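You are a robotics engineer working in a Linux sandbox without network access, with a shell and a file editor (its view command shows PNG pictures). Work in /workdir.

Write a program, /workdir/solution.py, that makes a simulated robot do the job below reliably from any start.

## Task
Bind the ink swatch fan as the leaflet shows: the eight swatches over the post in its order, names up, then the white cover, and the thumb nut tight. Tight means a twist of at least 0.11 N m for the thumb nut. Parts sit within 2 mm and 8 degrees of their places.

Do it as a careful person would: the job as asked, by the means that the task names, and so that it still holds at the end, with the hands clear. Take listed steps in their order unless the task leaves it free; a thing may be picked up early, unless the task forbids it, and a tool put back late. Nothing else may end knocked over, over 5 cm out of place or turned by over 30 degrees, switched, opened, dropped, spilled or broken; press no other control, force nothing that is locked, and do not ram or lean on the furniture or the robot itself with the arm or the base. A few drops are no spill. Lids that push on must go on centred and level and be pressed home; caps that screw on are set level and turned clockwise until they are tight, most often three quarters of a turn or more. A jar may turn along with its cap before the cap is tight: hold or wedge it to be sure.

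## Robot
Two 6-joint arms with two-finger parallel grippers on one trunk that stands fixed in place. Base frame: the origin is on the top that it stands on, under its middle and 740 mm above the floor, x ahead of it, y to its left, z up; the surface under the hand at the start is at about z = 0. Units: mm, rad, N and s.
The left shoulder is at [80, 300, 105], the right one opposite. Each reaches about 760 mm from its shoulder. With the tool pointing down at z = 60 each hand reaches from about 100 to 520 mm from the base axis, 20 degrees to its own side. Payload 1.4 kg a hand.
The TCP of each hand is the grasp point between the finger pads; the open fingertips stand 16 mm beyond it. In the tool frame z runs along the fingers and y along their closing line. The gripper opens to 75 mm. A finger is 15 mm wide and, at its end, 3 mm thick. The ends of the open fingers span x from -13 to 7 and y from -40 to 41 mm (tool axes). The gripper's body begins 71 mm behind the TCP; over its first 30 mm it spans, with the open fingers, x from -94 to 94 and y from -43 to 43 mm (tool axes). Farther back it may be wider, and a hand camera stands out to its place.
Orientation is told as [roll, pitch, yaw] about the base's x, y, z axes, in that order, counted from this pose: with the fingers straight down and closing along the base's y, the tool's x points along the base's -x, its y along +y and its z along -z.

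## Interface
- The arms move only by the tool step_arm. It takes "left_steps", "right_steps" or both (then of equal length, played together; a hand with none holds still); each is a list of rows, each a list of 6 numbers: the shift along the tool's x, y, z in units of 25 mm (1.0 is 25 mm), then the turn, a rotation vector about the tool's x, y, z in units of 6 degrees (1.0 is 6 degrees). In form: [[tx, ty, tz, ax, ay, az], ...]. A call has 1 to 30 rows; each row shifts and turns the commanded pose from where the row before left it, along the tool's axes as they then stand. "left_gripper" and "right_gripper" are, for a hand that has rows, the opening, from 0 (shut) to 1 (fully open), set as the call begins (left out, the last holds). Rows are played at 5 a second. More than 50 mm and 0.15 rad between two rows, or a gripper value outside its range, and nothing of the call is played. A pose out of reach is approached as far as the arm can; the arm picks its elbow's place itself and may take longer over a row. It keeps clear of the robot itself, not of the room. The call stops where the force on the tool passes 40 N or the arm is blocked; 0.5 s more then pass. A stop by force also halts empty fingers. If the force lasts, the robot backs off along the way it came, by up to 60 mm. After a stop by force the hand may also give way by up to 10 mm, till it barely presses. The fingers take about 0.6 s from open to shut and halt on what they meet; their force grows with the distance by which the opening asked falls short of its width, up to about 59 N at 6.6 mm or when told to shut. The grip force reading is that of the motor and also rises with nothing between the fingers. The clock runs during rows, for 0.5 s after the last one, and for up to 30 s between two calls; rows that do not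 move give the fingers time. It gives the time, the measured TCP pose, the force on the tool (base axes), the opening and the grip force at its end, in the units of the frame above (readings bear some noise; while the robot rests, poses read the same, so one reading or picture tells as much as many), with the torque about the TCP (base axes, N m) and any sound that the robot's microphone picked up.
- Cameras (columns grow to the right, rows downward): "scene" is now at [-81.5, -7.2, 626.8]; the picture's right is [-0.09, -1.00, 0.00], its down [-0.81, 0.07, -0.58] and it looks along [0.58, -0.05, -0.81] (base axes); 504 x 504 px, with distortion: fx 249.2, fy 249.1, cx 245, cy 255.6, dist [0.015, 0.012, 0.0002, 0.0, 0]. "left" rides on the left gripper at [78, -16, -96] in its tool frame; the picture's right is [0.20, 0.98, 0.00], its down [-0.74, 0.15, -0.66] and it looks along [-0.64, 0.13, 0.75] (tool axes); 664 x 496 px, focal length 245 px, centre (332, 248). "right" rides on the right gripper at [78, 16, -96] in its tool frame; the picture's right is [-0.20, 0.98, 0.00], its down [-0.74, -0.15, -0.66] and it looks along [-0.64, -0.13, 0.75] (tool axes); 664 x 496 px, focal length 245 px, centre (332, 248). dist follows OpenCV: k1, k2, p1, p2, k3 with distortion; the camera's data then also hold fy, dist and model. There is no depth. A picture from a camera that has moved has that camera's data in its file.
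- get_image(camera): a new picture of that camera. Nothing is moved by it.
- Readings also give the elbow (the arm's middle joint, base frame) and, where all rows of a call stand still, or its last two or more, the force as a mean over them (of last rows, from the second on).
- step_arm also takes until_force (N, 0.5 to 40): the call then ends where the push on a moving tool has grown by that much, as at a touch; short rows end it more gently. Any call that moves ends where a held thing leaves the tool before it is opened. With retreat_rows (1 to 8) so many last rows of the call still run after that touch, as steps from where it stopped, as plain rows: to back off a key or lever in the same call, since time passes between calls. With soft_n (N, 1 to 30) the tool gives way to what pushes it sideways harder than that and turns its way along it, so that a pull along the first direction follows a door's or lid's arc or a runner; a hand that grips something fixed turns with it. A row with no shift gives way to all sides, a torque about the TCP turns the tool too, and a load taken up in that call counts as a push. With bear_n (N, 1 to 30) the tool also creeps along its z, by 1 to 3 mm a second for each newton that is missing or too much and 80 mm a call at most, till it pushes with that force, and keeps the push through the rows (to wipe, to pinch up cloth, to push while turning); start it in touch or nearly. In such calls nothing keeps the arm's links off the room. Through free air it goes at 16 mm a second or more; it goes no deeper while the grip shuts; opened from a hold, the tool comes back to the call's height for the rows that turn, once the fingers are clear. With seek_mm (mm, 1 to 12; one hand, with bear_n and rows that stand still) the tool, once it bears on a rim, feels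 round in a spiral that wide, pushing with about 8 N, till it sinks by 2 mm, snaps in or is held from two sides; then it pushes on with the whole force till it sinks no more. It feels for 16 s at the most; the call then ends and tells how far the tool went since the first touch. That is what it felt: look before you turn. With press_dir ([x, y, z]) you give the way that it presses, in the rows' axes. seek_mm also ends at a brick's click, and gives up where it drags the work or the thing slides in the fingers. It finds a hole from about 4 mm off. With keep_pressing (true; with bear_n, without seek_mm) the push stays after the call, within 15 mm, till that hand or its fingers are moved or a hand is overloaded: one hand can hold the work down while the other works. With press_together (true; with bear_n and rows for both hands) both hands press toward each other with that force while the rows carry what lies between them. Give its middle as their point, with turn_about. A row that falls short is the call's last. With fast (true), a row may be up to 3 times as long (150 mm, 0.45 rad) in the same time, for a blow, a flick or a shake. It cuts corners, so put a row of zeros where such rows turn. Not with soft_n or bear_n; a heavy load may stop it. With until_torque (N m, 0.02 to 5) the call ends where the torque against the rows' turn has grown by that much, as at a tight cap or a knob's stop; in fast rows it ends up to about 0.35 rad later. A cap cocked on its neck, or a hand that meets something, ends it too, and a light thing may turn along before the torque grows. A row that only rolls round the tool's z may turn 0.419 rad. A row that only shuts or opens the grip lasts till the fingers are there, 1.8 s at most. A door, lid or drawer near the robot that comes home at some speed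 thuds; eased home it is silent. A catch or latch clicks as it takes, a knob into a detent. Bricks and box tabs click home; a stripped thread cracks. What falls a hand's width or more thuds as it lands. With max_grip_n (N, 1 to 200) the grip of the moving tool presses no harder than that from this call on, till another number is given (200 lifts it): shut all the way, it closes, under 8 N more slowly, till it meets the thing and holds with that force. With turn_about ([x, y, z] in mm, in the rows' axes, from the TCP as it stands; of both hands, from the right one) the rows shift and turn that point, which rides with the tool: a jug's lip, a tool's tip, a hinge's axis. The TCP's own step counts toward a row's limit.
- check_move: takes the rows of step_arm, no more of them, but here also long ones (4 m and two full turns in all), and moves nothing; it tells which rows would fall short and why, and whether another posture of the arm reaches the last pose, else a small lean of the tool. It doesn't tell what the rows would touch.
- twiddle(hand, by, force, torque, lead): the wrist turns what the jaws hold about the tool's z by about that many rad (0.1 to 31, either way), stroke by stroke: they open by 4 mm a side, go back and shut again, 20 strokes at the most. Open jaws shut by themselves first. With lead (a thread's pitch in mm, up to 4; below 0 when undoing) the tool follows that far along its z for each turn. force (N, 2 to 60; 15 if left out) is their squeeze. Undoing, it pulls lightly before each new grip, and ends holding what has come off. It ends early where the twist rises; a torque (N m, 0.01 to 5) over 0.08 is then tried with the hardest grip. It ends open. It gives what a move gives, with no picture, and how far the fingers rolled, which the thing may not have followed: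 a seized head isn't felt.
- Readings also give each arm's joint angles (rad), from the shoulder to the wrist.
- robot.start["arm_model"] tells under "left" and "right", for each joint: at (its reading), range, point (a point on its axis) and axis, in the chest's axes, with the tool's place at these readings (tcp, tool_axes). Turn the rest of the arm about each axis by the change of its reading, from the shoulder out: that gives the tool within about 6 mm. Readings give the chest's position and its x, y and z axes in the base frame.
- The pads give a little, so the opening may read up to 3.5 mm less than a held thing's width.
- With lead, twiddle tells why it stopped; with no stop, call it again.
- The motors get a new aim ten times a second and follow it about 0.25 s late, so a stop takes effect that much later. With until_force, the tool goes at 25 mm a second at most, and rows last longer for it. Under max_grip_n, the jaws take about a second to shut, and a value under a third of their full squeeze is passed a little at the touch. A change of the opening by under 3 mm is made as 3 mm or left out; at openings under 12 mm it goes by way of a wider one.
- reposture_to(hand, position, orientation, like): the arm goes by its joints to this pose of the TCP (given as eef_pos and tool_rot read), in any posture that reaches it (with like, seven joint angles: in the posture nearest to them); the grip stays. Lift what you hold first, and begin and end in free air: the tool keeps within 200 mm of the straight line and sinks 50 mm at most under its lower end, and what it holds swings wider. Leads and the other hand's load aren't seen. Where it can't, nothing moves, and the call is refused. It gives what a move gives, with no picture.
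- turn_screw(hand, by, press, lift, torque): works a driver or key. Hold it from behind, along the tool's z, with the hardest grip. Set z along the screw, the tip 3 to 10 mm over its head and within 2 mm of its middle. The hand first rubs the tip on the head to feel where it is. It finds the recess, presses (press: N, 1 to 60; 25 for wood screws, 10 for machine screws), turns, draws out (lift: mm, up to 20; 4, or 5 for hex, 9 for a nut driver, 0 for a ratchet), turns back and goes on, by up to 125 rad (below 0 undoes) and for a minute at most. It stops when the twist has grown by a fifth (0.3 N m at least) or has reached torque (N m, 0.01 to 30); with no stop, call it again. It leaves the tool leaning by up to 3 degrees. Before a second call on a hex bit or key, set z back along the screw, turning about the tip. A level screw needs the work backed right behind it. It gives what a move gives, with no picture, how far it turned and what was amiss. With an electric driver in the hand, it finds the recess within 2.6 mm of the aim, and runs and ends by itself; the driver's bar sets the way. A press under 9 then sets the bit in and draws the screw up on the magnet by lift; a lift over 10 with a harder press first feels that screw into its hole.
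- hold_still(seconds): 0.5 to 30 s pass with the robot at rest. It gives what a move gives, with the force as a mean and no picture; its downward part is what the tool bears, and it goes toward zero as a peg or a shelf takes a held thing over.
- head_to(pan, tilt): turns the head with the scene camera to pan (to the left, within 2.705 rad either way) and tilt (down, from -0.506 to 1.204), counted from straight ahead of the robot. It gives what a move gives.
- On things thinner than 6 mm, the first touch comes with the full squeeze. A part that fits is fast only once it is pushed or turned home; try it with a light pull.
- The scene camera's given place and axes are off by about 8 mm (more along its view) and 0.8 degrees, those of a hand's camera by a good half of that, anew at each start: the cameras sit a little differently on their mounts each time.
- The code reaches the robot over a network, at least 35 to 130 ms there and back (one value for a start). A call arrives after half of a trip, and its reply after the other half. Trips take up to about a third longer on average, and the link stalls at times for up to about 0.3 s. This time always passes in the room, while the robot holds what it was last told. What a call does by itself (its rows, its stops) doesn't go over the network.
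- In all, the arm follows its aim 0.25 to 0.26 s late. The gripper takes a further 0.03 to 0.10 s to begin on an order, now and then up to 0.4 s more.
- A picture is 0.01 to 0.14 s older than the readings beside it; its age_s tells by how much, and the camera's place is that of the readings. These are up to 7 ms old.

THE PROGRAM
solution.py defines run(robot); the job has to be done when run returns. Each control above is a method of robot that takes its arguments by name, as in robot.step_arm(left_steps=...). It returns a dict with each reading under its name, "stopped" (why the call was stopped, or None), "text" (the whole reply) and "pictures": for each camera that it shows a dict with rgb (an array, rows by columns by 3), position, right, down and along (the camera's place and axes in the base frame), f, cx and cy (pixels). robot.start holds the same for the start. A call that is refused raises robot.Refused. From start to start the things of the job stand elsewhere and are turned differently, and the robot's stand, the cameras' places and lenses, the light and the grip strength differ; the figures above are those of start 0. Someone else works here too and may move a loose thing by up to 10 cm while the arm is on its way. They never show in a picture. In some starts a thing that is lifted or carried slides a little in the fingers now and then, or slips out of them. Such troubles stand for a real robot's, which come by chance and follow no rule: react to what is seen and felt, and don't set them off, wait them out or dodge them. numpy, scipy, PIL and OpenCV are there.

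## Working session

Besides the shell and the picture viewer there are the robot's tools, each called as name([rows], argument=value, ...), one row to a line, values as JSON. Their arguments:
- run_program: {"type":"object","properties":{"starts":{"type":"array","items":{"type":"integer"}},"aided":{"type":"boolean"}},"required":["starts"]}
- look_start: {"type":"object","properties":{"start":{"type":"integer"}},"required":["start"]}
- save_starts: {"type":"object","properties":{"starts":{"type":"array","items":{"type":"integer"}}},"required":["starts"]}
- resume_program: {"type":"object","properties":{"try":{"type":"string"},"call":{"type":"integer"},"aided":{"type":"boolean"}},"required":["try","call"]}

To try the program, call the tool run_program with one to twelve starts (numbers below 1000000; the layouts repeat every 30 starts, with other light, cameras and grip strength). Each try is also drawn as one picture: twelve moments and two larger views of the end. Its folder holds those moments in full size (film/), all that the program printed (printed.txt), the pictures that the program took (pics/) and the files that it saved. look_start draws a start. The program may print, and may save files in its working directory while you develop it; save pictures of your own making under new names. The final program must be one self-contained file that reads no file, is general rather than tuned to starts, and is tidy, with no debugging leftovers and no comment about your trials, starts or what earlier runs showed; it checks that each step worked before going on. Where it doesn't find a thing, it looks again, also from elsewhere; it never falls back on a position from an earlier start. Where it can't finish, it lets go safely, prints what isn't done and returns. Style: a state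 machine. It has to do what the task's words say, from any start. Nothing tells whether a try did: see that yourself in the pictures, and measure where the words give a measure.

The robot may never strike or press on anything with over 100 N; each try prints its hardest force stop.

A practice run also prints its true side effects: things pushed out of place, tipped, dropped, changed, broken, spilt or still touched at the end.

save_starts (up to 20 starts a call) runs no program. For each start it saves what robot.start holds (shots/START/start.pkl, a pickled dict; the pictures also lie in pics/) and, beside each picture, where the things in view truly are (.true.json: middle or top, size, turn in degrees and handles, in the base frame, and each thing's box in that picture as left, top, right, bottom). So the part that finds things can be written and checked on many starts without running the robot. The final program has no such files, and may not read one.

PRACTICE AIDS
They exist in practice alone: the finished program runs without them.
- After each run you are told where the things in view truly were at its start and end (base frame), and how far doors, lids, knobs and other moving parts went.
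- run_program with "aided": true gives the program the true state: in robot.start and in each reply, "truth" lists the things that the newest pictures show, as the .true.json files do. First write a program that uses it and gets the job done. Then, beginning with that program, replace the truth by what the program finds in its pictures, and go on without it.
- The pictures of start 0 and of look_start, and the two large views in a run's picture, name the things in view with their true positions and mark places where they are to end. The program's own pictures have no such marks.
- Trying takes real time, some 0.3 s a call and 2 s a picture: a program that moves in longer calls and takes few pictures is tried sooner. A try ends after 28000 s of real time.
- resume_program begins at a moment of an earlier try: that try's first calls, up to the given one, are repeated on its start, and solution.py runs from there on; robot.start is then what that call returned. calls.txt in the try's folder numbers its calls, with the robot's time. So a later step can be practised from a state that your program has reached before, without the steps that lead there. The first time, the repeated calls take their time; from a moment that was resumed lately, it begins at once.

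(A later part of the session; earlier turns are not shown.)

run_program(starts=[0,7,9,15,10,11,12,13,14,16,17,19])

```text
start 0: the program ran to its end; ended at 13 s after 6 calls; force stops 0; side effects: none; picture: runs/018_start0/film.png
truly, at the start (base frame, mm): red swatch middle [252.0, 35.0, 20.0], turned 0.0 degrees; orange swatch middle [388.0, 35.0, 20.0], turned -180.0 degrees; yellow swatch middle [388.0, -285.0, 20.0], turned 0.0 degrees; green swatch middle [252.0, 175.0, 20.0], turned 0.0 degrees; blue swatch middle [252.0, -215.0, 20.0], turned -180.0 degrees; purple swatch middle [388.0, 175.0, 20.0], turned -180.0 degrees; brown swatch middle [388.0, -215.0, 20.0], turned 0.0 degrees; grey swatch middle [252.0, 105.0, 20.0], turned -180.0 degrees; fan front cover middle [388.0, 105.0, 21.0], turned 0.0 degrees; thumb nut middle [389.0, -337.0, 17.0], turned 173.0 degrees; fan back cover middle [320.0, -90.0, 32.0], turned -90.0 degrees; beige project board middle [320.0, -90.0, 23.0], turned -90.0 degrees; green t-shirt middle [521.0, 598.0, 34.0], its own corners (two of the hem, then the upper outer ends) [[489.0, 587.0, 13.0], [515.0, 580.0, 5.0], [579.0, 512.0, 5.0], [494.0, 698.0, 6.0]], the middle of its top edge [565.0, 615.0, 6.0], 21% lying open; shirt basket middle [520.0, 600.0, 43.0], turned -90.0 degrees; leaflet middle [578.0, -1.0, 133.0], turned -91.0 degrees; folded red t-shirt middle [95.0, 605.0, 31.0], turned -89.0 degrees
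truly, at the end (base frame, mm): red swatch middle [252.0, 35.0, 20.0], turned 0.0 degrees; orange swatch middle [388.0, 35.0, 20.0], turned -180.0 degrees; yellow swatch middle [388.0, -285.0, 20.0], turned 0.0 degrees; green swatch middle [252.0, 175.0, 20.0], turned 0.0 degrees; blue swatch middle [252.0, -215.0, 20.0], turned -180.0 degrees; purple swatch middle [388.0, 175.0, 20.0], turned -180.0 degrees; brown swatch middle [388.0, -215.0, 20.0], turned 0.0 degrees; grey swatch middle [252.0, 105.0, 20.0], turned -180.0 degrees; fan front cover middle [388.0, 105.0, 21.0], turned 0.0 degrees; thumb nut middle [389.0, -337.0, 17.0], turned 173.0 degrees; fan back cover middle [320.0, -90.0, 32.0], turned -90.0 degrees; beige project board middle [320.0, -90.0, 23.0], turned -90.0 degrees; folded red t-shirt middle [95.0, 605.0, 31.0], turned -89.0 degrees; folded red t-shirt middle [105.0, 609.0, 10.0], turned -91.0 degrees; green t-shirt middle [521.0, 598.0, 34.0], its own corners (two of the hem, then the upper outer ends) [[489.0, 587.0, 13.0], [515.0, 580.0, 5.0], [579.0, 512.0, 5.0], [494.0, 698.0, 6.0]], the middle of its top edge [565.0, 615.0, 6.0], 21% lying open; shirt basket middle [520.0, 600.0, 43.0], turned -90.0 degrees
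Traceback (most recent call last):
  File "solution.py", line 1842, in run
    try: (experiment if 'experiment' in globals() else _run)(REC)
         ~~~~~~~~~~~~~~~~~~~~~~~~~~~~~~~~~~~~~~~~~~~~~~~~~~~^^^^^
  File "solution.py", line 1838, in _run
    job=Job(robot); drive(job,job.survey)
                    ~~~~~^^^^^^^^^^^^^^^^
  File "solution.py", line 1835, in drive
    state=job.step(state)
  File "solution.py", line 1449, in step
    return state()
  File "solution.py", line 1526, in calibrate
    self.table.find_missing(self.look_at(self.table.jig[:3, 3] + (*offset, 0)))
                            ~~~~~~~~~~~~^^^^^^^^^^^^^^^^^^^^^^^^^^^^^^^^^^^^^^
  File "solution.py", line 1475, in look_at
    return self.table.observe(arm)
           ~~~~~~~~~~~~~~~~~~^^^^^
  File "solution.py", line 1805, in observe
    log('   see',arm.side[0],tw(d['innovation']),f"n{d['tries']}",d['total'],' '.join(f'{n[:3]}{c}/{s}' for n,(c,s) in d['matches'].items()),getattr(v,'load_match',''),d['holes'] or '')
                                                                             ~~~~~~~~^^^^^^^^^^^^^^^^^^^^^^^^^^^^^^^^^^^^^^^^^^^^^^^^^^^^^^^
  File "solution.py", line 1805, in <genexpr>
    log('   see',arm.side[0],tw(d['innovation']),f"n{d['tries']}",d['total'],' '.join(f'{n[:3]}{c}/{s}' for n,(c,s) in d['matches'].items()),getattr(v,'load_match',''),d['holes'] or '')
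                                                                                                              ^^^^^
ValueError: too many values to unpack (expected 2)

real 15 cpu 3

start 7: the program ran to its end; ended at 14 s after 6 calls; force stops 0; side effects: none; picture: runs/018_start7/film.png
truly, at the start (base frame, mm): red swatch middle [302.0, 185.0, 20.0], turned 0.0 degrees; orange swatch middle [438.0, 185.0, 20.0], turned -180.0 degrees; yellow swatch middle [438.0, -135.0, 20.0], turned 0.0 degrees; green swatch middle [302.0, 325.0, 20.0], turned 0.0 degrees; blue swatch middle [302.0, -65.0, 20.0], turned -180.0 degrees; purple swatch middle [438.0, 325.0, 20.0], turned -180.0 degrees; brown swatch middle [438.0, -65.0, 20.0], turned 0.0 degrees; grey swatch middle [302.0, 255.0, 20.0], turned -180.0 degrees; fan front cover middle [438.0, 255.0, 21.0], turned 0.0 degrees; thumb nut middle [288.0, -222.0, 17.0], turned -128.0 degrees; fan back cover middle [370.0, 60.0, 32.0], turned -90.0 degrees; beige project board middle [370.0, 60.0, 23.0], turned -90.0 degrees; leaflet middle [630.0, 60.0, 133.0], turned -90.0 degrees
truly, at the end (base frame, mm): red swatch middle [302.0, 185.0, 20.0], turned 0.0 degrees; orange swatch middle [438.0, 185.0, 20.0], turned -180.0 degrees; yellow swatch middle [438.0, -135.0, 20.0], turned 0.0 degrees; green swatch middle [302.0, 325.0, 20.0], turned 0.0 degrees; blue swatch middle [302.0, -65.0, 20.0], turned -180.0 degrees; purple swatch middle [438.0, 325.0, 20.0], turned -180.0 degrees; brown swatch middle [438.0, -65.0, 20.0], turned 0.0 degrees; grey swatch middle [302.0, 255.0, 20.0], turned -180.0 degrees; fan front cover middle [438.0, 255.0, 21.0], turned 0.0 degrees; thumb nut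 middle [288.0, -222.0, 17.0], turned -128.0 degrees; fan back cover middle [370.0, 60.0, 32.0], turned -90.0 degrees; beige project board middle [370.0, 60.0, 23.0], turned -90.0 degrees; leaflet middle [630.0, 60.0, 133.0], turned -90.0 degrees; folded red t-shirt middle [145.0, 755.0, 31.0], turned -89.0 degrees; folded red t-shirt middle [155.0, 759.0, 10.0], turned -91.0 degrees
Traceback (most recent call last):
  File "solution.py", line 1842, in run
    try: (experiment if 'experiment' in globals() else _run)(REC)
         ~~~~~~~~~~~~~~~~~~~~~~~~~~~~~~~~~~~~~~~~~~~~~~~~~~~^^^^^
  File "solution.py", line 1838, in _run
    job=Job(robot); drive(job,job.survey)
                    ~~~~~^^^^^^^^^^^^^^^^
  File "solution.py", line 1835, in drive
    state=job.step(state)
  File "solution.py", line 1449, in step
    return state()
  File "solution.py", line 1526, in calibrate
    self.table.find_missing(self.look_at(self.table.jig[:3, 3] + (*offset, 0)))
                            ~~~~~~~~~~~~^^^^^^^^^^^^^^^^^^^^^^^^^^^^^^^^^^^^^^
  File "solution.py", line 1475, in look_at
    return self.table.observe(arm)
           ~~~~~~~~~~~~~~~~~~^^^^^
  File "solution.py", line 1805, in observe
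    log('   see',arm.side[0],tw(d['innovation']),f"n{d['tries']}",d['total'],' '.join(f'{n[:3]}{c}/{s}' for n,(c,s) in d['matches'].items()),getattr(v,'load_match',''),d['holes'] or '')
                                                                             ~~~~~~~~^^^^^^^^^^^^^^^^^^^^^^^^^^^^^^^^^^^^^^^^^^^^^^^^^^^^^^^
  File "solution.py", line 1805, in <genexpr>
    log('   see',arm.side[0],tw(d['innovation']),f"n{d['tries']}",d['total'],' '.join(f'{n[:3]}{c}/{s}' for n,(c,s) in d['matches'].items()),getattr(v,'load_match',''),d['holes'] or '')
                                                                                                              ^^^^^
ValueError: too many values to unpack (expected 2)

real 15 cpu 4

start 9: the program ran to its end; ended at 13 s after 6 calls; force stops 0; side effects: none; picture: runs/018_start9/film.png
truly, at the start (base frame, mm): red swatch middle [252.0, 85.0, 20.0], turned 0.0 degrees; orange swatch middle [388.0, 85.0, 20.0], turned -180.0 degrees; yellow swatch middle [388.0, -235.0, 20.0], turned 0.0 degrees; green swatch middle [252.0, 225.0, 20.0], turned 0.0 degrees; blue swatch middle [252.0, -165.0, 20.0], turned -180.0 degrees; purple swatch middle [388.0, 225.0, 20.0], turned -180.0 degrees; brown swatch middle [388.0, -165.0, 20.0], turned 0.0 degrees; grey swatch middle [252.0, 155.0, 20.0], turned -180.0 degrees; fan front cover middle [388.0, 155.0, 21.0], turned 0.0 degrees; thumb nut middle [255.0, -83.0, 17.0], turned 175.0 degrees; fan back cover middle [320.0, -40.0, 32.0], turned -90.0 degrees; beige project board middle [320.0, -40.0, 23.0], turned -90.0 degrees; leaflet middle [585.0, -38.0, 133.0], turned -91.0 degrees; green t-shirt middle [521.0, 648.0, 34.0], its own corners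 (two of the hem, then the upper outer ends) [[489.0, 637.0, 13.0], [515.0, 630.0, 5.0], [579.0, 562.0, 5.0], [494.0, 748.0, 6.0]], the middle of its top edge [565.0, 665.0, 6.0], 21% lying open; shirt basket middle [520.0, 650.0, 43.0], turned -90.0 degrees
truly, at the end (base frame, mm): red swatch middle [252.0, 85.0, 20.0], turned 0.0 degrees; orange swatch middle [388.0, 85.0, 20.0], turned -180.0 degrees; yellow swatch middle [388.0, -235.0, 20.0], turned 0.0 degrees; green swatch middle [252.0, 225.0, 20.0], turned 0.0 degrees; blue swatch middle [252.0, -165.0, 20.0], turned -180.0 degrees; purple swatch middle [388.0, 225.0, 20.0], turned -180.0 degrees; brown swatch middle [388.0, -165.0, 20.0], turned 0.0 degrees; grey swatch middle [252.0, 155.0, 20.0], turned -180.0 degrees; fan front cover middle [388.0, 155.0, 21.0], turned 0.0 degrees; thumb nut middle [255.0, -83.0, 17.0], turned 175.0 degrees; fan back cover middle [320.0, -40.0, 32.0], turned -90.0 degrees; beige project board middle [320.0, -40.0, 23.0], turned -90.0 degrees; folded red t-shirt middle [95.0, 655.0, 31.0], turned -89.0 degrees; folded red t-shirt middle [105.0, 659.0, 10.0], turned -91.0 degrees; leaflet middle [585.0, -38.0, 133.0], turned -91.0 degrees; green t-shirt middle [521.0, 648.0, 34.0], its own corners (two of the hem, then the upper outer ends) [[489.0, 637.0, 13.0], [515.0, 630.0, 5.0], [579.0, 562.0, 5.0], [494.0, 748.0, 6.0]], the middle of its top edge [565.0, 665.0, 6.0], 21% lying open
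Traceback (most recent call last):
  File "solution.py", line 1842, in run
    try: (experiment if 'experiment' in globals() else _run)(REC)
         ~~~~~~~~~~~~~~~~~~~~~~~~~~~~~~~~~~~~~~~~~~~~~~~~~~~^^^^^
  File "solution.py", line 1838, in _run
    job=Job(robot); drive(job,job.survey)
                    ~~~~~^^^^^^^^^^^^^^^^
  File "solution.py", line 1835, in drive
    state=job.step(state)
  File "solution.py", line 1449, in step
    return state()
  File "solution.py", line 1526, in calibrate
    self.table.find_missing(self.look_at(self.table.jig[:3, 3] + (*offset, 0)))
                            ~~~~~~~~~~~~^^^^^^^^^^^^^^^^^^^^^^^^^^^^^^^^^^^^^^
  File "solution.py", line 1475, in look_at
    return self.table.observe(arm)
           ~~~~~~~~~~~~~~~~~~^^^^^
  File "solution.py", line 1805, in observe
    log('   see',arm.side[0],tw(d['innovation']),f"n{d['tries']}",d['total'],' '.join(f'{n[:3]}{c}/{s}' for n,(c,s) in d['matches'].items()),getattr(v,'load_match',''),d['holes'] or '')
                                                                             ~~~~~~~~^^^^^^^^^^^^^^^^^^^^^^^^^^^^^^^^^^^^^^^^^^^^^^^^^^^^^^^
  File "solution.py", line 1805, in <genexpr>
    log('   see',arm.side[0],tw(d['innovation']),f"n{d['tries']}",d['total'],' '.join(f'{n[:3]}{c}/{s}' for n,(c,s) in d['matches'].items()),getattr(v,'load_match',''),d['holes'] or '')
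                                                                                                              ^^^^^
ValueError: too many values to unpack (expected 2)

real 15 cpu 3

start 15: the program ran to its end; ended at 14 s after 6 calls; force stops 0; side effects: none; picture: runs/018_start15/film.png
truly, at the start (base frame, mm): red swatch middle [252.0, 185.0, 20.0], turned 0.0 degrees; orange swatch middle [388.0, 185.0, 20.0], turned 180.0 degrees; yellow swatch middle [388.0, -135.0, 20.0], turned 0.0 degrees; green swatch middle [252.0, 325.0, 20.0], turned 0.0 degrees; blue swatch middle [252.0, -65.0, 20.0], turned 180.0 degrees; purple swatch middle [388.0, 325.0, 20.0], turned 180.0 degrees; brown swatch middle [388.0, -65.0, 20.0], turned 0.0 degrees; grey swatch middle [252.0, 255.0, 20.0], turned 180.0 degrees; fan front cover middle [388.0, 255.0, 21.0], turned 0.0 degrees; thumb nut middle [468.0, -182.0, 11.0], turned -52.0 degrees; fan back cover middle [320.0, 60.0, 32.0], turned -90.0 degrees; beige project board middle [320.0, 60.0, 23.0], turned -90.0 degrees; leaflet middle [580.0, 60.0, 133.0], turned -90.0 degrees
truly, at the end (base frame, mm): red swatch middle [252.0, 185.0, 20.0], turned 0.0 degrees; orange swatch middle [388.0, 185.0, 20.0], turned 180.0 degrees; yellow swatch middle [388.0, -135.0, 20.0], turned 0.0 degrees; green swatch middle [252.0, 325.0, 20.0], turned 0.0 degrees; blue swatch middle [252.0, -65.0, 20.0], turned 180.0 degrees; purple swatch middle [388.0, 325.0, 20.0], turned 180.0 degrees; brown swatch middle [388.0, -65.0, 20.0], turned 0.0 degrees; grey swatch middle [252.0, 255.0, 20.0], turned 180.0 degrees; fan front cover middle [388.0, 255.0, 21.0], turned 0.0 degrees; fan back cover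 middle [320.0, 60.0, 32.0], turned -90.0 degrees; beige project board middle [320.0, 60.0, 23.0], turned -90.0 degrees; leaflet middle [580.0, 60.0, 133.0], turned -90.0 degrees; green t-shirt middle [521.0, 748.0, 34.0], its own corners (two of the hem, then the upper outer ends) [[489.0, 737.0, 13.0], [515.0, 730.0, 5.0], [579.0, 662.0, 5.0], [494.0, 848.0, 6.0]], the middle of its top edge [565.0, 765.0, 6.0], 21% lying open; shirt basket middle [520.0, 750.0, 43.0], turned -90.0 degrees
Traceback (most recent call last):
  File "solution.py", line 1842, in run
    try: (experiment if 'experiment' in globals() else _run)(REC)
         ~~~~~~~~~~~~~~~~~~~~~~~~~~~~~~~~~~~~~~~~~~~~~~~~~~~^^^^^
  File "solution.py", line 1838, in _run
    job=Job(robot); drive(job,job.survey)
                    ~~~~~^^^^^^^^^^^^^^^^
  File "solution.py", line 1835, in drive
    state=job.step(state)
  File "solution.py", line 1449, in step
    return state()
  File "solution.py", line 1526, in calibrate
    self.table.find_missing(self.look_at(self.table.jig[:3, 3] + (*offset, 0)))
                            ~~~~~~~~~~~~^^^^^^^^^^^^^^^^^^^^^^^^^^^^^^^^^^^^^^
  File "solution.py", line 1475, in look_at
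    return self.table.observe(arm)
           ~~~~~~~~~~~~~~~~~~^^^^^
  File "solution.py", line 1805, in observe
    log('   see',arm.side[0],tw(d['innovation']),f"n{d['tries']}",d['total'],' '.join(f'{n[:3]}{c}/{s}' for n,(c,s) in d['matches'].items()),getattr(v,'load_match',''),d['holes'] or '')
                                                                             ~~~~~~~~^^^^^^^^^^^^^^^^^^^^^^^^^^^^^^^^^^^^^^^^^^^^^^^^^^^^^^^
  File "solution.py", line 1805, in <genexpr>
    log('   see',arm.side[0],tw(d['innovation']),f"n{d['tries']}",d['total'],' '.join(f'{n[:3]}{c}/{s}' for n,(c,s) in d['matches'].items()),getattr(v,'load_match',''),d['holes'] or '')
                                                                                                              ^^^^^
ValueError: too many values to unpack (expected 2)

real 16 cpu 4

start 10: the program ran to its end; ended at 13 s after 6 calls; force stops 0; side effects: none; picture: runs/018_start10/film.png
truly, at the start (base frame, mm): red swatch middle [202.0, 85.0, 20.0], turned 0.0 degrees; orange swatch middle [338.0, 85.0, 20.0], turned -180.0 degrees; yellow swatch middle [338.0, -235.0, 20.0], turned 0.0 degrees; green swatch middle [202.0, 225.0, 20.0], turned 0.0 degrees; blue swatch middle [202.0, -165.0, 20.0], turned -180.0 degrees; purple swatch middle [338.0, 225.0, 20.0], turned -180.0 degrees; brown swatch middle [338.0, -165.0, 20.0], turned 0.0 degrees; grey swatch middle [202.0, 155.0, 20.0], turned -180.0 degrees; fan front cover middle [338.0, 155.0, 21.0], turned 0.0 degrees; thumb nut middle [287.0, -308.0, 17.0], turned -53.0 degrees; leaflet middle [536.0, -27.0, 133.0], turned -91.0 degrees; fan back cover middle [270.0, -40.0, 32.0], turned -90.0 degrees; beige project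 board middle [270.0, -40.0, 23.0], turned -90.0 degrees; green t-shirt middle [471.0, 648.0, 34.0], its own corners (two of the hem, then the upper outer ends) [[439.0, 637.0, 13.0], [465.0, 630.0, 5.0], [529.0, 562.0, 5.0], [444.0, 748.0, 6.0]], the middle of its top edge [515.0, 665.0, 6.0], 21% lying open; shirt basket middle [470.0, 650.0, 43.0], turned -90.0 degrees
truly, at the end (base frame, mm): red swatch middle [202.0, 85.0, 20.0], turned 0.0 degrees; orange swatch middle [338.0, 85.0, 20.0], turned -180.0 degrees; yellow swatch middle [338.0, -235.0, 20.0], turned 0.0 degrees; green swatch middle [202.0, 225.0, 20.0], turned 0.0 degrees; blue swatch middle [202.0, -165.0, 20.0], turned -180.0 degrees; purple swatch middle [338.0, 225.0, 20.0], turned -180.0 degrees; brown swatch middle [338.0, -165.0, 20.0], turned 0.0 degrees; grey swatch middle [202.0, 155.0, 20.0], turned -180.0 degrees; fan front cover middle [338.0, 155.0, 21.0], turned 0.0 degrees; thumb nut middle [287.0, -308.0, 17.0], turned -53.0 degrees; fan back cover middle [270.0, -40.0, 32.0], turned -90.0 degrees; beige project board middle [270.0, -40.0, 23.0], turned -90.0 degrees; folded red t-shirt middle [45.0, 655.0, 31.0], turned -89.0 degrees; folded red t-shirt middle [55.0, 659.0, 10.0], turned -91.0 degrees; green t-shirt middle [471.0, 648.0, 34.0], its own corners (two of the hem, then the upper outer ends) [[439.0, 637.0, 13.0], [465.0, 630.0, 5.0], [529.0, 562.0, 5.0], [444.0, 748.0, 6.0]], the middle of its top edge [515.0, 665.0, 6.0], 21% lying open; shirt basket middle [470.0, 650.0, 43.0], turned -90.0 degrees
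Traceback (most recent call last):
  File "solution.py", line 1842, in run
    try: (experiment if 'experiment' in globals() else _run)(REC)
         ~~~~~~~~~~~~~~~~~~~~~~~~~~~~~~~~~~~~~~~~~~~~~~~~~~~^^^^^
  File "solution.py", line 1838, in _run
    job=Job(robot); drive(job,job.survey)
                    ~~~~~^^^^^^^^^^^^^^^^
  File "solution.py", line 1835, in drive
    state=job.step(state)
  File "solution.py", line 1449, in step
    return state()
  File "solution.py", line 1526, in calibrate
    self.table.find_missing(self.look_at(self.table.jig[:3, 3] + (*offset, 0)))
                            ~~~~~~~~~~~~^^^^^^^^^^^^^^^^^^^^^^^^^^^^^^^^^^^^^^
  File "solution.py", line 1475, in look_at
    return self.table.observe(arm)
           ~~~~~~~~~~~~~~~~~~^^^^^
  File "solution.py", line 1805, in observe
    log('   see',arm.side[0],tw(d['innovation']),f"n{d['tries']}",d['total'],' '.join(f'{n[:3]}{c}/{s}' for n,(c,s) in d['matches'].items()),getattr(v,'load_match',''),d['holes'] or '')
                                                                             ~~~~~~~~^^^^^^^^^^^^^^^^^^^^^^^^^^^^^^^^^^^^^^^^^^^^^^^^^^^^^^^
  File "solution.py", line 1805, in <genexpr>
    log('   see',arm.side[0],tw(d['innovation']),f"n{d['tries']}",d['total'],' '.join(f'{n[:3]}{c}/{s}' for n,(c,s) in d['matches'].items()),getattr(v,'load_match',''),d['holes'] or '')
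                                                                                                              ^^^^^
ValueError: too many values to unpack (expected 2)

real 15 cpu 3

start 11: the program ran to its end; ended at 13 s after 6 calls; force stops 0; side effects: none; picture: runs/018_start11/film.png
truly, at the start (base frame, mm): red swatch middle [202.0, 35.0, 20.0], turned 0.0 degrees; orange swatch middle [338.0, 35.0, 20.0], turned -180.0 degrees; yellow swatch middle [338.0, -285.0, 20.0], turned 0.0 degrees; green swatch middle [202.0, 175.0, 20.0], turned 0.0 degrees; blue swatch middle [202.0, -215.0, 20.0], turned -180.0 degrees; purple swatch middle [338.0, 175.0, 20.0], turned -180.0 degrees; brown swatch middle [338.0, -215.0, 20.0], turned 0.0 degrees; grey swatch middle [202.0, 105.0, 20.0], turned -180.0 degrees; fan front cover middle [338.0, 105.0, 21.0], turned 0.0 degrees; thumb nut middle [378.0, -371.0, 17.0], turned -152.0 degrees; leaflet middle [528.0, -78.0, 133.0], turned -90.0 degrees; fan back cover middle [270.0, -90.0, 32.0], turned -90.0 degrees; beige project board middle [270.0, -90.0, 23.0], turned -90.0 degrees; green t-shirt middle [471.0, 598.0, 34.0], its own corners (two of the hem, then the upper outer ends) [[439.0, 587.0, 13.0], [465.0, 580.0, 5.0], [529.0, 512.0, 5.0], [444.0, 698.0, 6.0]], the middle of its top edge [515.0, 615.0, 6.0], 21% lying open; shirt basket middle [470.0, 600.0, 43.0], turned -90.0 degrees
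truly, at the end (base frame, mm): red swatch middle [202.0, 35.0, 20.0], turned 0.0 degrees; orange swatch middle [338.0, 35.0, 20.0], turned -180.0 degrees; yellow swatch middle [338.0, -285.0, 20.0], turned 0.0 degrees; green swatch middle [202.0, 175.0, 20.0], turned 0.0 degrees; blue swatch middle [202.0, -215.0, 20.0], turned -180.0 degrees; purple swatch middle [338.0, 175.0, 20.0], turned -180.0 degrees; brown swatch middle [338.0, -215.0, 20.0], turned 0.0 degrees; grey swatch middle [202.0, 105.0, 20.0], turned -180.0 degrees; fan front cover middle [338.0, 105.0, 21.0], turned 0.0 degrees; thumb nut middle [378.0, -371.0, 17.0], turned -152.0 degrees; fan back cover middle [270.0, -90.0, 32.0], turned -90.0 degrees; beige project board middle [270.0, -90.0, 23.0], turned -90.0 degrees; folded red t-shirt middle [45.0, 605.0, 31.0], turned -89.0 degrees; folded red t-shirt middle [55.0, 609.0, 10.0], turned -91.0 degrees; green t-shirt middle [471.0, 598.0, 34.0], its own corners (two of the hem, then the upper outer ends) [[439.0, 587.0, 13.0], [465.0, 580.0, 5.0], [529.0, 512.0, 5.0], [444.0, 698.0, 6.0]], the middle of its top edge [515.0, 615.0, 6.0], 21% lying open; shirt basket middle [470.0, 600.0, 43.0], turned -90.0 degrees
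Traceback (most recent call last):
  File "solution.py", line 1842, in run
    try: (experiment if 'experiment' in globals() else _run)(REC)
         ~~~~~~~~~~~~~~~~~~~~~~~~~~~~~~~~~~~~~~~~~~~~~~~~~~~^^^^^
  File "solution.py", line 1838, in _run
    job=Job(robot); drive(job,job.survey)
                    ~~~~~^^^^^^^^^^^^^^^^
  File "solution.py", line 1835, in drive
    state=job.step(state)
  File "solution.py", line 1449, in step
    return state()
  File "solution.py", line 1526, in calibrate
    self.table.find_missing(self.look_at(self.table.jig[:3, 3] + (*offset, 0)))
                            ~~~~~~~~~~~~^^^^^^^^^^^^^^^^^^^^^^^^^^^^^^^^^^^^^^
  File "solution.py", line 1475, in look_at
    return self.table.observe(arm)
           ~~~~~~~~~~~~~~~~~~^^^^^
  File "solution.py", line 1805, in observe
    log('   see',arm.side[0],tw(d['innovation']),f"n{d['tries']}",d['total'],' '.join(f'{n[:3]}{c}/{s}' for n,(c,s) in d['matches'].items()),getattr(v,'load_match',''),d['holes'] or '')
                                                                             ~~~~~~~~^^^^^^^^^^^^^^^^^^^^^^^^^^^^^^^^^^^^^^^^^^^^^^^^^^^^^^^
  File "solution.py", line 1805, in <genexpr>
    log('   see',arm.side[0],tw(d['innovation']),f"n{d['tries']}",d['total'],' '.join(f'{n[:3]}{c}/{s}' for n,(c,s) in d['matches'].items()),getattr(v,'load_match',''),d['holes'] or '')
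                                                                                                              ^^^^^
ValueError: too many values to unpack (expected 2)

real 14 cpu 3

start 12: the program ran to its end; ended at 13 s after 6 calls; force stops 0; side effects: none; picture: runs/018_start12/film.png
truly, at the start (base frame, mm): red swatch middle [252.0, 85.0, 20.0], turned 0.0 degrees; orange swatch middle [388.0, 85.0, 20.0], turned -180.0 degrees; yellow swatch middle [388.0, -235.0, 20.0], turned 0.0 degrees; green swatch middle [252.0, 225.0, 20.0], turned 0.0 degrees; blue swatch middle [252.0, -165.0, 20.0], turned -180.0 degrees; purple swatch middle [388.0, 225.0, 20.0], turned -180.0 degrees; brown swatch middle [388.0, -165.0, 20.0], turned 0.0 degrees; grey swatch middle [252.0, 155.0, 20.0], turned -180.0 degrees; fan front cover middle [388.0, 155.0, 21.0], turned 0.0 degrees; thumb nut middle [380.0, -295.0, 17.0], turned 5.0 degrees; fan back cover middle [320.0, -40.0, 32.0], turned -90.0 degrees; beige project board middle [320.0, -40.0, 23.0], turned -90.0 degrees; leaflet middle [582.0, -24.0, 133.0], turned -89.0 degrees; green t-shirt middle [521.0, 648.0, 34.0], its own corners (two of the hem, then the upper outer ends) [[489.0, 637.0, 13.0], [515.0, 630.0, 5.0], [579.0, 562.0, 5.0], [494.0, 748.0, 6.0]], the middle of its top edge [565.0, 665.0, 6.0], 21% lying open; shirt basket middle [520.0, 650.0, 43.0], turned -90.0 degrees
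truly, at the end (base frame, mm): red swatch middle [252.0, 85.0, 20.0], turned 0.0 degrees; orange swatch middle [388.0, 85.0, 20.0], turned -180.0 degrees; yellow swatch middle [388.0, -235.0, 20.0], turned 0.0 degrees; green swatch middle [252.0, 225.0, 20.0], turned 0.0 degrees; blue swatch middle [252.0, -165.0, 20.0], turned -180.0 degrees; purple swatch middle [388.0, 225.0, 20.0], turned -180.0 degrees; brown swatch middle [388.0, -165.0, 20.0], turned 0.0 degrees; grey swatch middle [252.0, 155.0, 20.0], turned -180.0 degrees; fan front cover middle [388.0, 155.0, 21.0], turned 0.0 degrees; thumb nut middle [380.0, -295.0, 17.0], turned 5.0 degrees; fan back cover middle [320.0, -40.0, 32.0], turned -90.0 degrees; beige project board middle [320.0, -40.0, 23.0], turned -90.0 degrees; folded red t-shirt middle [95.0, 655.0, 31.0], turned -89.0 degrees; folded red t-shirt middle [105.0, 659.0, 10.0], turned -91.0 degrees; leaflet middle [582.0, -24.0, 133.0], turned -89.0 degrees; green t-shirt middle [521.0, 648.0, 34.0], its own corners (two of the hem, then the upper outer ends) [[489.0, 637.0, 13.0], [515.0, 630.0, 5.0], [579.0, 562.0, 5.0], [494.0, 748.0, 6.0]], the middle of its top edge [565.0, 665.0, 6.0], 21% lying open
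Traceback (most recent call last):
  File "solution.py", line 1842, in run
    try: (experiment if 'experiment' in globals() else _run)(REC)
         ~~~~~~~~~~~~~~~~~~~~~~~~~~~~~~~~~~~~~~~~~~~~~~~~~~~^^^^^
  File "solution.py", line 1838, in _run
    job=Job(robot); drive(job,job.survey)
                    ~~~~~^^^^^^^^^^^^^^^^
  File "solution.py", line 1835, in drive
    state=job.step(state)
  File "solution.py", line 1449, in step
    return state()
  File "solution.py", line 1526, in calibrate
    self.table.find_missing(self.look_at(self.table.jig[:3, 3] + (*offset, 0)))
                            ~~~~~~~~~~~~^^^^^^^^^^^^^^^^^^^^^^^^^^^^^^^^^^^^^^
  File "solution.py", line 1475, in look_at
    return self.table.observe(arm)
           ~~~~~~~~~~~~~~~~~~^^^^^
  File "solution.py", line 1805, in observe
    log('   see',arm.side[0],tw(d['innovation']),f"n{d['tries']}",d['total'],' '.join(f'{n[:3]}{c}/{s}' for n,(c,s) in d['matches'].items()),getattr(v,'load_match',''),d['holes'] or '')
                                                                             ~~~~~~~~^^^^^^^^^^^^^^^^^^^^^^^^^^^^^^^^^^^^^^^^^^^^^^^^^^^^^^^
  File "solution.py", line 1805, in <genexpr>
    log('   see',arm.side[0],tw(d['innovation']),f"n{d['tries']}",d['total'],' '.join(f'{n[:3]}{c}/{s}' for n,(c,s) in d['matches'].items()),getattr(v,'load_match',''),d['holes'] or '')
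                                                                                                              ^^^^^
ValueError: too many values to unpack (expected 2)

real 16 cpu 3

start 13: the program ran to its end; ended at 13 s after 6 calls; force stops 0; side effects: none; picture: runs/018_start13/film.png
truly, at the start (base frame, mm): red swatch middle [252.0, 85.0, 20.0], turned 0.0 degrees; orange swatch middle [388.0, 85.0, 20.0], turned -180.0 degrees; yellow swatch middle [388.0, -235.0, 20.0], turned 0.0 degrees; green swatch middle [252.0, 225.0, 20.0], turned 0.0 degrees; blue swatch middle [252.0, -165.0, 20.0], turned -180.0 degrees; purple swatch middle [388.0, 225.0, 20.0], turned -180.0 degrees; brown swatch middle [388.0, -165.0, 20.0], turned 0.0 degrees; grey swatch middle [252.0, 155.0, 20.0], turned -180.0 degrees; fan front cover middle [388.0, 155.0, 21.0], turned 0.0 degrees; thumb nut middle [410.0, -298.0, 17.0], turned -100.0 degrees; leaflet middle [578.0, -77.0, 133.0], turned -91.0 degrees; fan back cover middle [320.0, -40.0, 32.0], turned -90.0 degrees; beige project board middle [320.0, -40.0, 23.0], turned -90.0 degrees; green t-shirt middle [521.0, 648.0, 34.0], its own corners (two of the hem, then the upper outer ends) [[489.0, 637.0, 13.0], [515.0, 630.0, 5.0], [579.0, 562.0, 5.0], [494.0, 748.0, 6.0]], the middle of its top edge [565.0, 665.0, 6.0], 21% lying open; shirt basket middle [520.0, 650.0, 43.0], turned -90.0 degrees
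truly, at the end (base frame, mm): red swatch middle [252.0, 85.0, 20.0], turned 0.0 degrees; orange swatch middle [388.0, 85.0, 20.0], turned -180.0 degrees; yellow swatch middle [388.0, -235.0, 20.0], turned 0.0 degrees; green swatch middle [252.0, 225.0, 20.0], turned 0.0 degrees; blue swatch middle [252.0, -165.0, 20.0], turned -180.0 degrees; purple swatch middle [388.0, 225.0, 20.0], turned -180.0 degrees; brown swatch middle [388.0, -165.0, 20.0], turned 0.0 degrees; grey swatch middle [252.0, 155.0, 20.0], turned -180.0 degrees; fan front cover middle [388.0, 155.0, 21.0], turned 0.0 degrees; fan back cover middle [320.0, -40.0, 32.0], turned -90.0 degrees; beige project board middle [320.0, -40.0, 23.0], turned -90.0 degrees; folded red t-shirt middle [95.0, 655.0, 31.0], turned -89.0 degrees; folded red t-shirt middle [105.0, 659.0, 10.0], turned -91.0 degrees; leaflet middle [578.0, -77.0, 133.0], turned -91.0 degrees; green t-shirt middle [521.0, 648.0, 34.0], its own corners (two of the hem, then the upper outer ends) [[489.0, 637.0, 13.0], [515.0, 630.0, 5.0], [579.0, 562.0, 5.0], [494.0, 748.0, 6.0]], the middle of its top edge [565.0, 665.0, 6.0], 21% lying open; shirt basket middle [520.0, 650.0, 43.0], turned -90.0 degrees
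Traceback (most recent call last):
  File "solution.py", line 1842, in run
    try: (experiment if 'experiment' in globals() else _run)(REC)
         ~~~~~~~~~~~~~~~~~~~~~~~~~~~~~~~~~~~~~~~~~~~~~~~~~~~^^^^^
  File "solution.py", line 1838, in _run
    job=Job(robot); drive(job,job.survey)
                    ~~~~~^^^^^^^^^^^^^^^^
  File "solution.py", line 1835, in drive
    state=job.step(state)
  File "solution.py", line 1449, in step
    return state()
  File "solution.py", line 1526, in calibrate
    self.table.find_missing(self.look_at(self.table.jig[:3, 3] + (*offset, 0)))
                            ~~~~~~~~~~~~^^^^^^^^^^^^^^^^^^^^^^^^^^^^^^^^^^^^^^
  File "solution.py", line 1475, in look_at
    return self.table.observe(arm)
           ~~~~~~~~~~~~~~~~~~^^^^^
  File "solution.py", line 1805, in observe
    log('   see',arm.side[0],tw(d['innovation']),f"n{d['tries']}",d['total'],' '.join(f'{n[:3]}{c}/{s}' for n,(c,s) in d['matches'].items()),getattr(v,'load_match',''),d['holes'] or '')
                                                                             ~~~~~~~~^^^^^^^^^^^^^^^^^^^^^^^^^^^^^^^^^^^^^^^^^^^^^^^^^^^^^^^
  File "solution.py", line 1805, in <genexpr>
    log('   see',arm.side[0],tw(d['innovation']),f"n{d['tries']}",d['total'],' '.join(f'{n[:3]}{c}/{s}' for n,(c,s) in d['matches'].items()),getattr(v,'load_match',''),d['holes'] or '')
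                                                                                                              ^^^^^
ValueError: too many values to unpack (expected 2)

real 16 cpu 3

start 14: the program ran to its end; ended at 14 s after 6 calls; force stops 0; side effects: none; picture: runs/018_start14/film.png
truly, at the start (base frame, mm): red swatch middle [252.0, 185.0, 20.0], turned 0.0 degrees; orange swatch middle [388.0, 185.0, 20.0], turned -180.0 degrees; yellow swatch middle [388.0, -135.0, 20.0], turned 0.0 degrees; green swatch middle [252.0, 325.0, 20.0], turned 0.0 degrees; blue swatch middle [252.0, -65.0, 20.0], turned -180.0 degrees; purple swatch middle [388.0, 325.0, 20.0], turned -180.0 degrees; brown swatch middle [388.0, -65.0, 20.0], turned 0.0 degrees; grey swatch middle [252.0, 255.0, 20.0], turned -180.0 degrees; fan front cover middle [388.0, 255.0, 21.0], turned 0.0 degrees; thumb nut middle [352.0, -199.0, 17.0], turned 142.0 degrees; fan back cover middle [320.0, 60.0, 32.0], turned -90.0 degrees; beige project board middle [320.0, 60.0, 23.0], turned -90.0 degrees; leaflet middle [573.0, 69.0, 133.0], turned -90.0 degrees
truly, at the end (base frame, mm): red swatch middle [252.0, 185.0, 20.0], turned 0.0 degrees; orange swatch middle [388.0, 185.0, 20.0], turned -180.0 degrees; yellow swatch middle [388.0, -135.0, 20.0], turned 0.0 degrees; green swatch middle [252.0, 325.0, 20.0], turned 0.0 degrees; blue swatch middle [252.0, -65.0, 20.0], turned -180.0 degrees; purple swatch middle [388.0, 325.0, 20.0], turned -180.0 degrees; brown swatch middle [388.0, -65.0, 20.0], turned 0.0 degrees; grey swatch middle [252.0, 255.0, 20.0], turned -180.0 degrees; fan front cover middle [388.0, 255.0, 21.0], turned 0.0 degrees; thumb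 nut middle [352.0, -199.0, 17.0], turned 142.0 degrees; fan back cover middle [320.0, 60.0, 32.0], turned -90.0 degrees; beige project board middle [320.0, 60.0, 23.0], turned -90.0 degrees; leaflet middle [573.0, 69.0, 133.0], turned -90.0 degrees; folded red t-shirt middle [95.0, 755.0, 31.0], turned -89.0 degrees; folded red t-shirt middle [105.0, 759.0, 10.0], turned -91.0 degrees; green t-shirt middle [521.0, 748.0, 34.0], its own corners (two of the hem, then the upper outer ends) [[489.0, 737.0, 13.0], [515.0, 730.0, 5.0], [579.0, 662.0, 5.0], [494.0, 848.0, 6.0]], the middle of its top edge [565.0, 765.0, 6.0], 21% lying open
Traceback (most recent call last):
  File "solution.py", line 1842, in run
    try: (experiment if 'experiment' in globals() else _run)(REC)
         ~~~~~~~~~~~~~~~~~~~~~~~~~~~~~~~~~~~~~~~~~~~~~~~~~~~^^^^^
  File "solution.py", line 1838, in _run
    job=Job(robot); drive(job,job.survey)
                    ~~~~~^^^^^^^^^^^^^^^^
  File "solution.py", line 1835, in drive
    state=job.step(state)
  File "solution.py", line 1449, in step
    return state()
  File "solution.py", line 1526, in calibrate
    self.table.find_missing(self.look_at(self.table.jig[:3, 3] + (*offset, 0)))
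                            ~~~~~~~~~~~~^^^^^^^^^^^^^^^^^^^^^^^^^^^^^^^^^^^^^^
  File "solution.py", line 1475, in look_at
    return self.table.observe(arm)
           ~~~~~~~~~~~~~~~~~~^^^^^
  File "solution.py", line 1805, in observe
    log('   see',arm.side[0],tw(d['innovation']),f"n{d['tries']}",d['total'],' '.join(f'{n[:3]}{c}/{s}' for n,(c,s) in d['matches'].items()),getattr(v,'load_match',''),d['holes'] or '')
                                                                             ~~~~~~~~^^^^^^^^^^^^^^^^^^^^^^^^^^^^^^^^^^^^^^^^^^^^^^^^^^^^^^^
  File "solution.py", line 1805, in <genexpr>
    log('   see',arm.side[0],tw(d['innovation']),f"n{d['tries']}",d['total'],' '.join(f'{n[:3]}{c}/{s}' for n,(c,s) in d['matches'].items()),getattr(v,'load_match',''),d['holes'] or '')
                                                                                                              ^^^^^
ValueError: too many values to unpack (expected 2)

real 18 cpu 3

start 16: the program ran to its end; ended at 14 s after 6 calls; force stops 0; side effects: none; picture: runs/018_start16/film.png
truly, at the start (base frame, mm): red swatch middle [302.0, 235.0, 20.0], turned 0.0 degrees; orange swatch middle [438.0, 235.0, 20.0], turned -180.0 degrees; yellow swatch middle [438.0, -85.0, 20.0], turned 0.0 degrees; green swatch middle [302.0, 375.0, 20.0], turned 0.0 degrees; blue swatch middle [302.0, -15.0, 20.0], turned -180.0 degrees; purple swatch middle [438.0, 375.0, 20.0], turned -180.0 degrees; brown swatch middle [438.0, -15.0, 20.0], turned 0.0 degrees; grey swatch middle [302.0, 305.0, 20.0], turned -180.0 degrees; fan front cover middle [438.0, 305.0, 21.0], turned 0.0 degrees; thumb nut middle [349.0, -176.0, 17.0], turned -17.0 degrees; fan back cover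 middle [370.0, 110.0, 32.0], turned -90.0 degrees; beige project board middle [370.0, 110.0, 23.0], turned -90.0 degrees; leaflet middle [633.0, 79.0, 133.0], turned -92.0 degrees
truly, at the end (base frame, mm): red swatch middle [302.0, 235.0, 20.0], turned 0.0 degrees; orange swatch middle [438.0, 235.0, 20.0], turned -180.0 degrees; yellow swatch middle [438.0, -85.0, 20.0], turned 0.0 degrees; green swatch middle [302.0, 375.0, 20.0], turned 0.0 degrees; blue swatch middle [302.0, -15.0, 20.0], turned -180.0 degrees; purple swatch middle [438.0, 375.0, 20.0], turned -180.0 degrees; brown swatch middle [438.0, -15.0, 20.0], turned 0.0 degrees; grey swatch middle [302.0, 305.0, 20.0], turned -180.0 degrees; fan front cover middle [438.0, 305.0, 21.0], turned 0.0 degrees; thumb nut middle [349.0, -176.0, 17.0], turned -17.0 degrees; fan back cover middle [370.0, 110.0, 32.0], turned -90.0 degrees; beige project board middle [370.0, 110.0, 23.0], turned -90.0 degrees; leaflet middle [633.0, 79.0, 133.0], turned -92.0 degrees; folded red t-shirt middle [145.0, 805.0, 31.0], turned -89.0 degrees; folded red t-shirt middle [155.0, 809.0, 10.0], turned -91.0 degrees
Traceback (most recent call last):
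  File "solution.py", line 1842, in run
    try: (experiment if 'experiment' in globals() else _run)(REC)
         ~~~~~~~~~~~~~~~~~~~~~~~~~~~~~~~~~~~~~~~~~~~~~~~~~~~^^^^^
  File "solution.py", line 1838, in _run
    job=Job(robot); drive(job,job.survey)
                    ~~~~~^^^^^^^^^^^^^^^^
  File "solution.py", line 1835, in drive
    state=job.step(state)
  File "solution.py", line 1449, in step
    return state()
  File "solution.py", line 1526, in calibrate
    self.table.find_missing(self.look_at(self.table.jig[:3, 3] + (*offset, 0)))
                            ~~~~~~~~~~~~^^^^^^^^^^^^^^^^^^^^^^^^^^^^^^^^^^^^^^
  File "solution.py", line 1475, in look_at
    return self.table.observe(arm)
           ~~~~~~~~~~~~~~~~~~^^^^^
  File "solution.py", line 1805, in observe
    log('   see',arm.side[0],tw(d['innovation']),f"n{d['tries']}",d['total'],' '.join(f'{n[:3]}{c}/{s}' for n,(c,s) in d['matches'].items()),getattr(v,'load_match',''),d['holes'] or '')
                                                                             ~~~~~~~~^^^^^^^^^^^^^^^^^^^^^^^^^^^^^^^^^^^^^^^^^^^^^^^^^^^^^^^
  File "solution.py", line 1805, in <genexpr>
    log('   see',arm.side[0],tw(d['innovation']),f"n{d['tries']}",d['total'],' '.join(f'{n[:3]}{c}/{s}' for n,(c,s) in d['matches'].items()),getattr(v,'load_match',''),d['holes'] or '')
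                                                                                                              ^^^^^
ValueError: too many values to unpack (expected 2)

real 18 cpu 3

start 17: the program ran to its end; ended at 13 s after 6 calls; force stops 0; side effects: none; picture: runs/018_start17/film.png
truly, at the start (base frame, mm): red swatch middle [252.0, 35.0, 20.0], turned 0.0 degrees; orange swatch middle [388.0, 35.0, 20.0], turned -180.0 degrees; yellow swatch middle [388.0, -285.0, 20.0], turned 0.0 degrees; green swatch middle [252.0, 175.0, 20.0], turned 0.0 degrees; blue swatch middle [252.0, -215.0, 20.0], turned -180.0 degrees; purple swatch middle [388.0, 175.0, 20.0], turned -180.0 degrees; brown swatch middle [388.0, -215.0, 20.0], turned 0.0 degrees; grey swatch middle [252.0, 105.0, 20.0], turned -180.0 degrees; fan front cover middle [388.0, 105.0, 21.0], turned 0.0 degrees; thumb nut middle [374.0, -369.0, 17.0], turned 136.0 degrees; fan back cover middle [320.0, -90.0, 32.0], turned -90.0 degrees; beige project board middle [320.0, -90.0, 23.0], turned -90.0 degrees; leaflet middle [583.0, -116.0, 133.0], turned -91.0 degrees; green t-shirt middle [521.0, 598.0, 34.0], its own corners (two of the hem, then the upper outer ends) [[489.0, 587.0, 13.0], [515.0, 580.0, 5.0], [579.0, 512.0, 5.0], [494.0, 698.0, 6.0]], the middle of its top edge [565.0, 615.0, 6.0], 21% lying open; shirt basket middle [520.0, 600.0, 43.0], turned -90.0 degrees; folded red t-shirt middle [95.0, 605.0, 31.0], turned -89.0 degrees
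truly, at the end (base frame, mm): red swatch middle [252.0, 35.0, 20.0], turned 0.0 degrees; orange swatch middle [388.0, 35.0, 20.0], turned -180.0 degrees; yellow swatch middle [388.0, -285.0, 20.0], turned 0.0 degrees; green swatch middle [252.0, 175.0, 20.0], turned 0.0 degrees; blue swatch middle [252.0, -215.0, 20.0], turned -180.0 degrees; purple swatch middle [388.0, 175.0, 20.0], turned -180.0 degrees; brown swatch middle [388.0, -215.0, 20.0], turned 0.0 degrees; grey swatch middle [252.0, 105.0, 20.0], turned -180.0 degrees; fan front cover middle [388.0, 105.0, 21.0], turned 0.0 degrees; thumb nut middle [374.0, -369.0, 17.0], turned 136.0 degrees; fan back cover middle [320.0, -90.0, 32.0], turned -90.0 degrees; beige project board middle [320.0, -90.0, 23.0], turned -90.0 degrees; folded red t-shirt middle [95.0, 605.0, 31.0], turned -89.0 degrees; folded red t-shirt middle [105.0, 609.0, 10.0], turned -91.0 degrees; leaflet middle [583.0, -116.0, 133.0], turned -91.0 degrees; green t-shirt middle [521.0, 598.0, 34.0], its own corners (two of the hem, then the upper outer ends) [[489.0, 587.0, 13.0], [515.0, 580.0, 5.0], [579.0, 512.0, 5.0], [494.0, 698.0, 6.0]], the middle of its top edge [565.0, 615.0, 6.0], 21% lying open
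Traceback (most recent call last):
  File "solution.py", line 1842, in run
    try: (experiment if 'experiment' in globals() else _run)(REC)
         ~~~~~~~~~~~~~~~~~~~~~~~~~~~~~~~~~~~~~~~~~~~~~~~~~~~^^^^^
  File "solution.py", line 1838, in _run
    job=Job(robot); drive(job,job.survey)
                    ~~~~~^^^^^^^^^^^^^^^^
  File "solution.py", line 1835, in drive
    state=job.step(state)
  File "solution.py", line 1449, in step
    return state()
  File "solution.py", line 1526, in calibrate
    self.table.find_missing(self.look_at(self.table.jig[:3, 3] + (*offset, 0)))
                            ~~~~~~~~~~~~^^^^^^^^^^^^^^^^^^^^^^^^^^^^^^^^^^^^^^
  File "solution.py", line 1475, in look_at
    return self.table.observe(arm)
           ~~~~~~~~~~~~~~~~~~^^^^^
  File "solution.py", line 1805, in observe
    log('   see',arm.side[0],tw(d['innovation']),f"n{d['tries']}",d['total'],' '.join(f'{n[:3]}{c}/{s}' for n,(c,s) in d['matches'].items()),getattr(v,'load_match',''),d['holes'] or '')
                                                                             ~~~~~~~~^^^^^^^^^^^^^^^^^^^^^^^^^^^^^^^^^^^^^^^^^^^^^^^^^^^^^^^
  File "solution.py", line 1805, in <genexpr>
    log('   see',arm.side[0],tw(d['innovation']),f"n{d['tries']}",d['total'],' '.join(f'{n[:3]}{c}/{s}' for n,(c,s) in d['matches'].items()),getattr(v,'load_match',''),d['holes'] or '')
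                                                                                                              ^^^^^
ValueError: too many values to unpack (expected 2)

real 14 cpu 3

start 19: the program ran to its end; ended at 14 s after 6 calls; force stops 0; side effects: none; picture: runs/018_start19/film.png
truly, at the start (base frame, mm): red swatch middle [252.0, 185.0, 20.0], turned 0.0 degrees; orange swatch middle [388.0, 185.0, 20.0], turned -180.0 degrees; yellow swatch middle [388.0, -135.0, 20.0], turned 0.0 degrees; green swatch middle [252.0, 325.0, 20.0], turned 0.0 degrees; blue swatch middle [252.0, -65.0, 20.0], turned -180.0 degrees; purple swatch middle [388.0, 325.0, 20.0], turned -180.0 degrees; brown swatch middle [388.0, -65.0, 20.0], turned 0.0 degrees; grey swatch middle [252.0, 255.0, 20.0], turned -180.0 degrees; fan front cover middle [388.0, 255.0, 21.0], turned 0.0 degrees; thumb nut middle [417.0, -218.0, 17.0], turned -58.0 degrees; fan back cover middle [320.0, 60.0, 32.0], turned -90.0 degrees; beige project board middle [320.0, 60.0, 23.0], turned -90.0 degrees; leaflet middle [580.0, 47.0, 133.0], turned -88.0 degrees
truly, at the end (base frame, mm): red swatch middle [252.0, 185.0, 20.0], turned 0.0 degrees; orange swatch middle [388.0, 185.0, 20.0], turned -180.0 degrees; yellow swatch middle [388.0, -135.0, 20.0], turned 0.0 degrees; green swatch middle [252.0, 325.0, 20.0], turned 0.0 degrees; blue swatch middle [252.0, -65.0, 20.0], turned -180.0 degrees; purple swatch middle [388.0, 325.0, 20.0], turned -180.0 degrees; brown swatch middle [388.0, -65.0, 20.0], turned 0.0 degrees; grey swatch middle [252.0, 255.0, 20.0], turned -180.0 degrees; fan front cover middle [388.0, 255.0, 21.0], turned 0.0 degrees; thumb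 nut middle [417.0, -218.0, 17.0], turned -58.0 degrees; fan back cover middle [320.0, 60.0, 32.0], turned -90.0 degrees; beige project board middle [320.0, 60.0, 23.0], turned -90.0 degrees; leaflet middle [580.0, 47.0, 133.0], turned -88.0 degrees; folded red t-shirt middle [95.0, 755.0, 31.0], turned -89.0 degrees; folded red t-shirt middle [105.0, 759.0, 10.0], turned -91.0 degrees; green t-shirt middle [521.0, 748.0, 34.0], its own corners (two of the hem, then the upper outer ends) [[489.0, 737.0, 13.0], [515.0, 730.0, 5.0], [579.0, 662.0, 5.0], [494.0, 848.0, 6.0]], the middle of its top edge [565.0, 765.0, 6.0], 21% lying open
Traceback (most recent call last):
  File "solution.py", line 1842, in run
    try: (experiment if 'experiment' in globals() else _run)(REC)
         ~~~~~~~~~~~~~~~~~~~~~~~~~~~~~~~~~~~~~~~~~~~~~~~~~~~^^^^^
  File "solution.py", line 1838, in _run
    job=Job(robot); drive(job,job.survey)
                    ~~~~~^^^^^^^^^^^^^^^^
  File "solution.py", line 1835, in drive
    state=job.step(state)
  File "solution.py", line 1449, in step
    return state()
  File "solution.py", line 1526, in calibrate
    self.table.find_missing(self.look_at(self.table.jig[:3, 3] + (*offset, 0)))
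                            ~~~~~~~~~~~~^^^^^^^^^^^^^^^^^^^^^^^^^^^^^^^^^^^^^^
  File "solution.py", line 1475, in look_at
    return self.table.observe(arm)
           ~~~~~~~~~~~~~~~~~~^^^^^
  File "solution.py", line 1805, in observe
    log('   see',arm.side[0],tw(d['innovation']),f"n{d['tries']}",d['total'],' '.join(f'{n[:3]}{c}/{s}' for n,(c,s) in d['matches'].items()),getattr(v,'load_match',''),d['holes'] or '')
                                                                             ~~~~~~~~^^^^^^^^^^^^^^^^^^^^^^^^^^^^^^^^^^^^^^^^^^^^^^^^^^^^^^^
  File "solution.py", line 1805, in <genexpr>
    log('   see',arm.side[0],tw(d['innovation']),f"n{d['tries']}",d['total'],' '.join(f'{n[:3]}{c}/{s}' for n,(c,s) in d['matches'].items()),getattr(v,'load_match',''),d['holes'] or '')
                                                                                                              ^^^^^
ValueError: too many values to unpack (expected 2)

real 16 cpu 3
```

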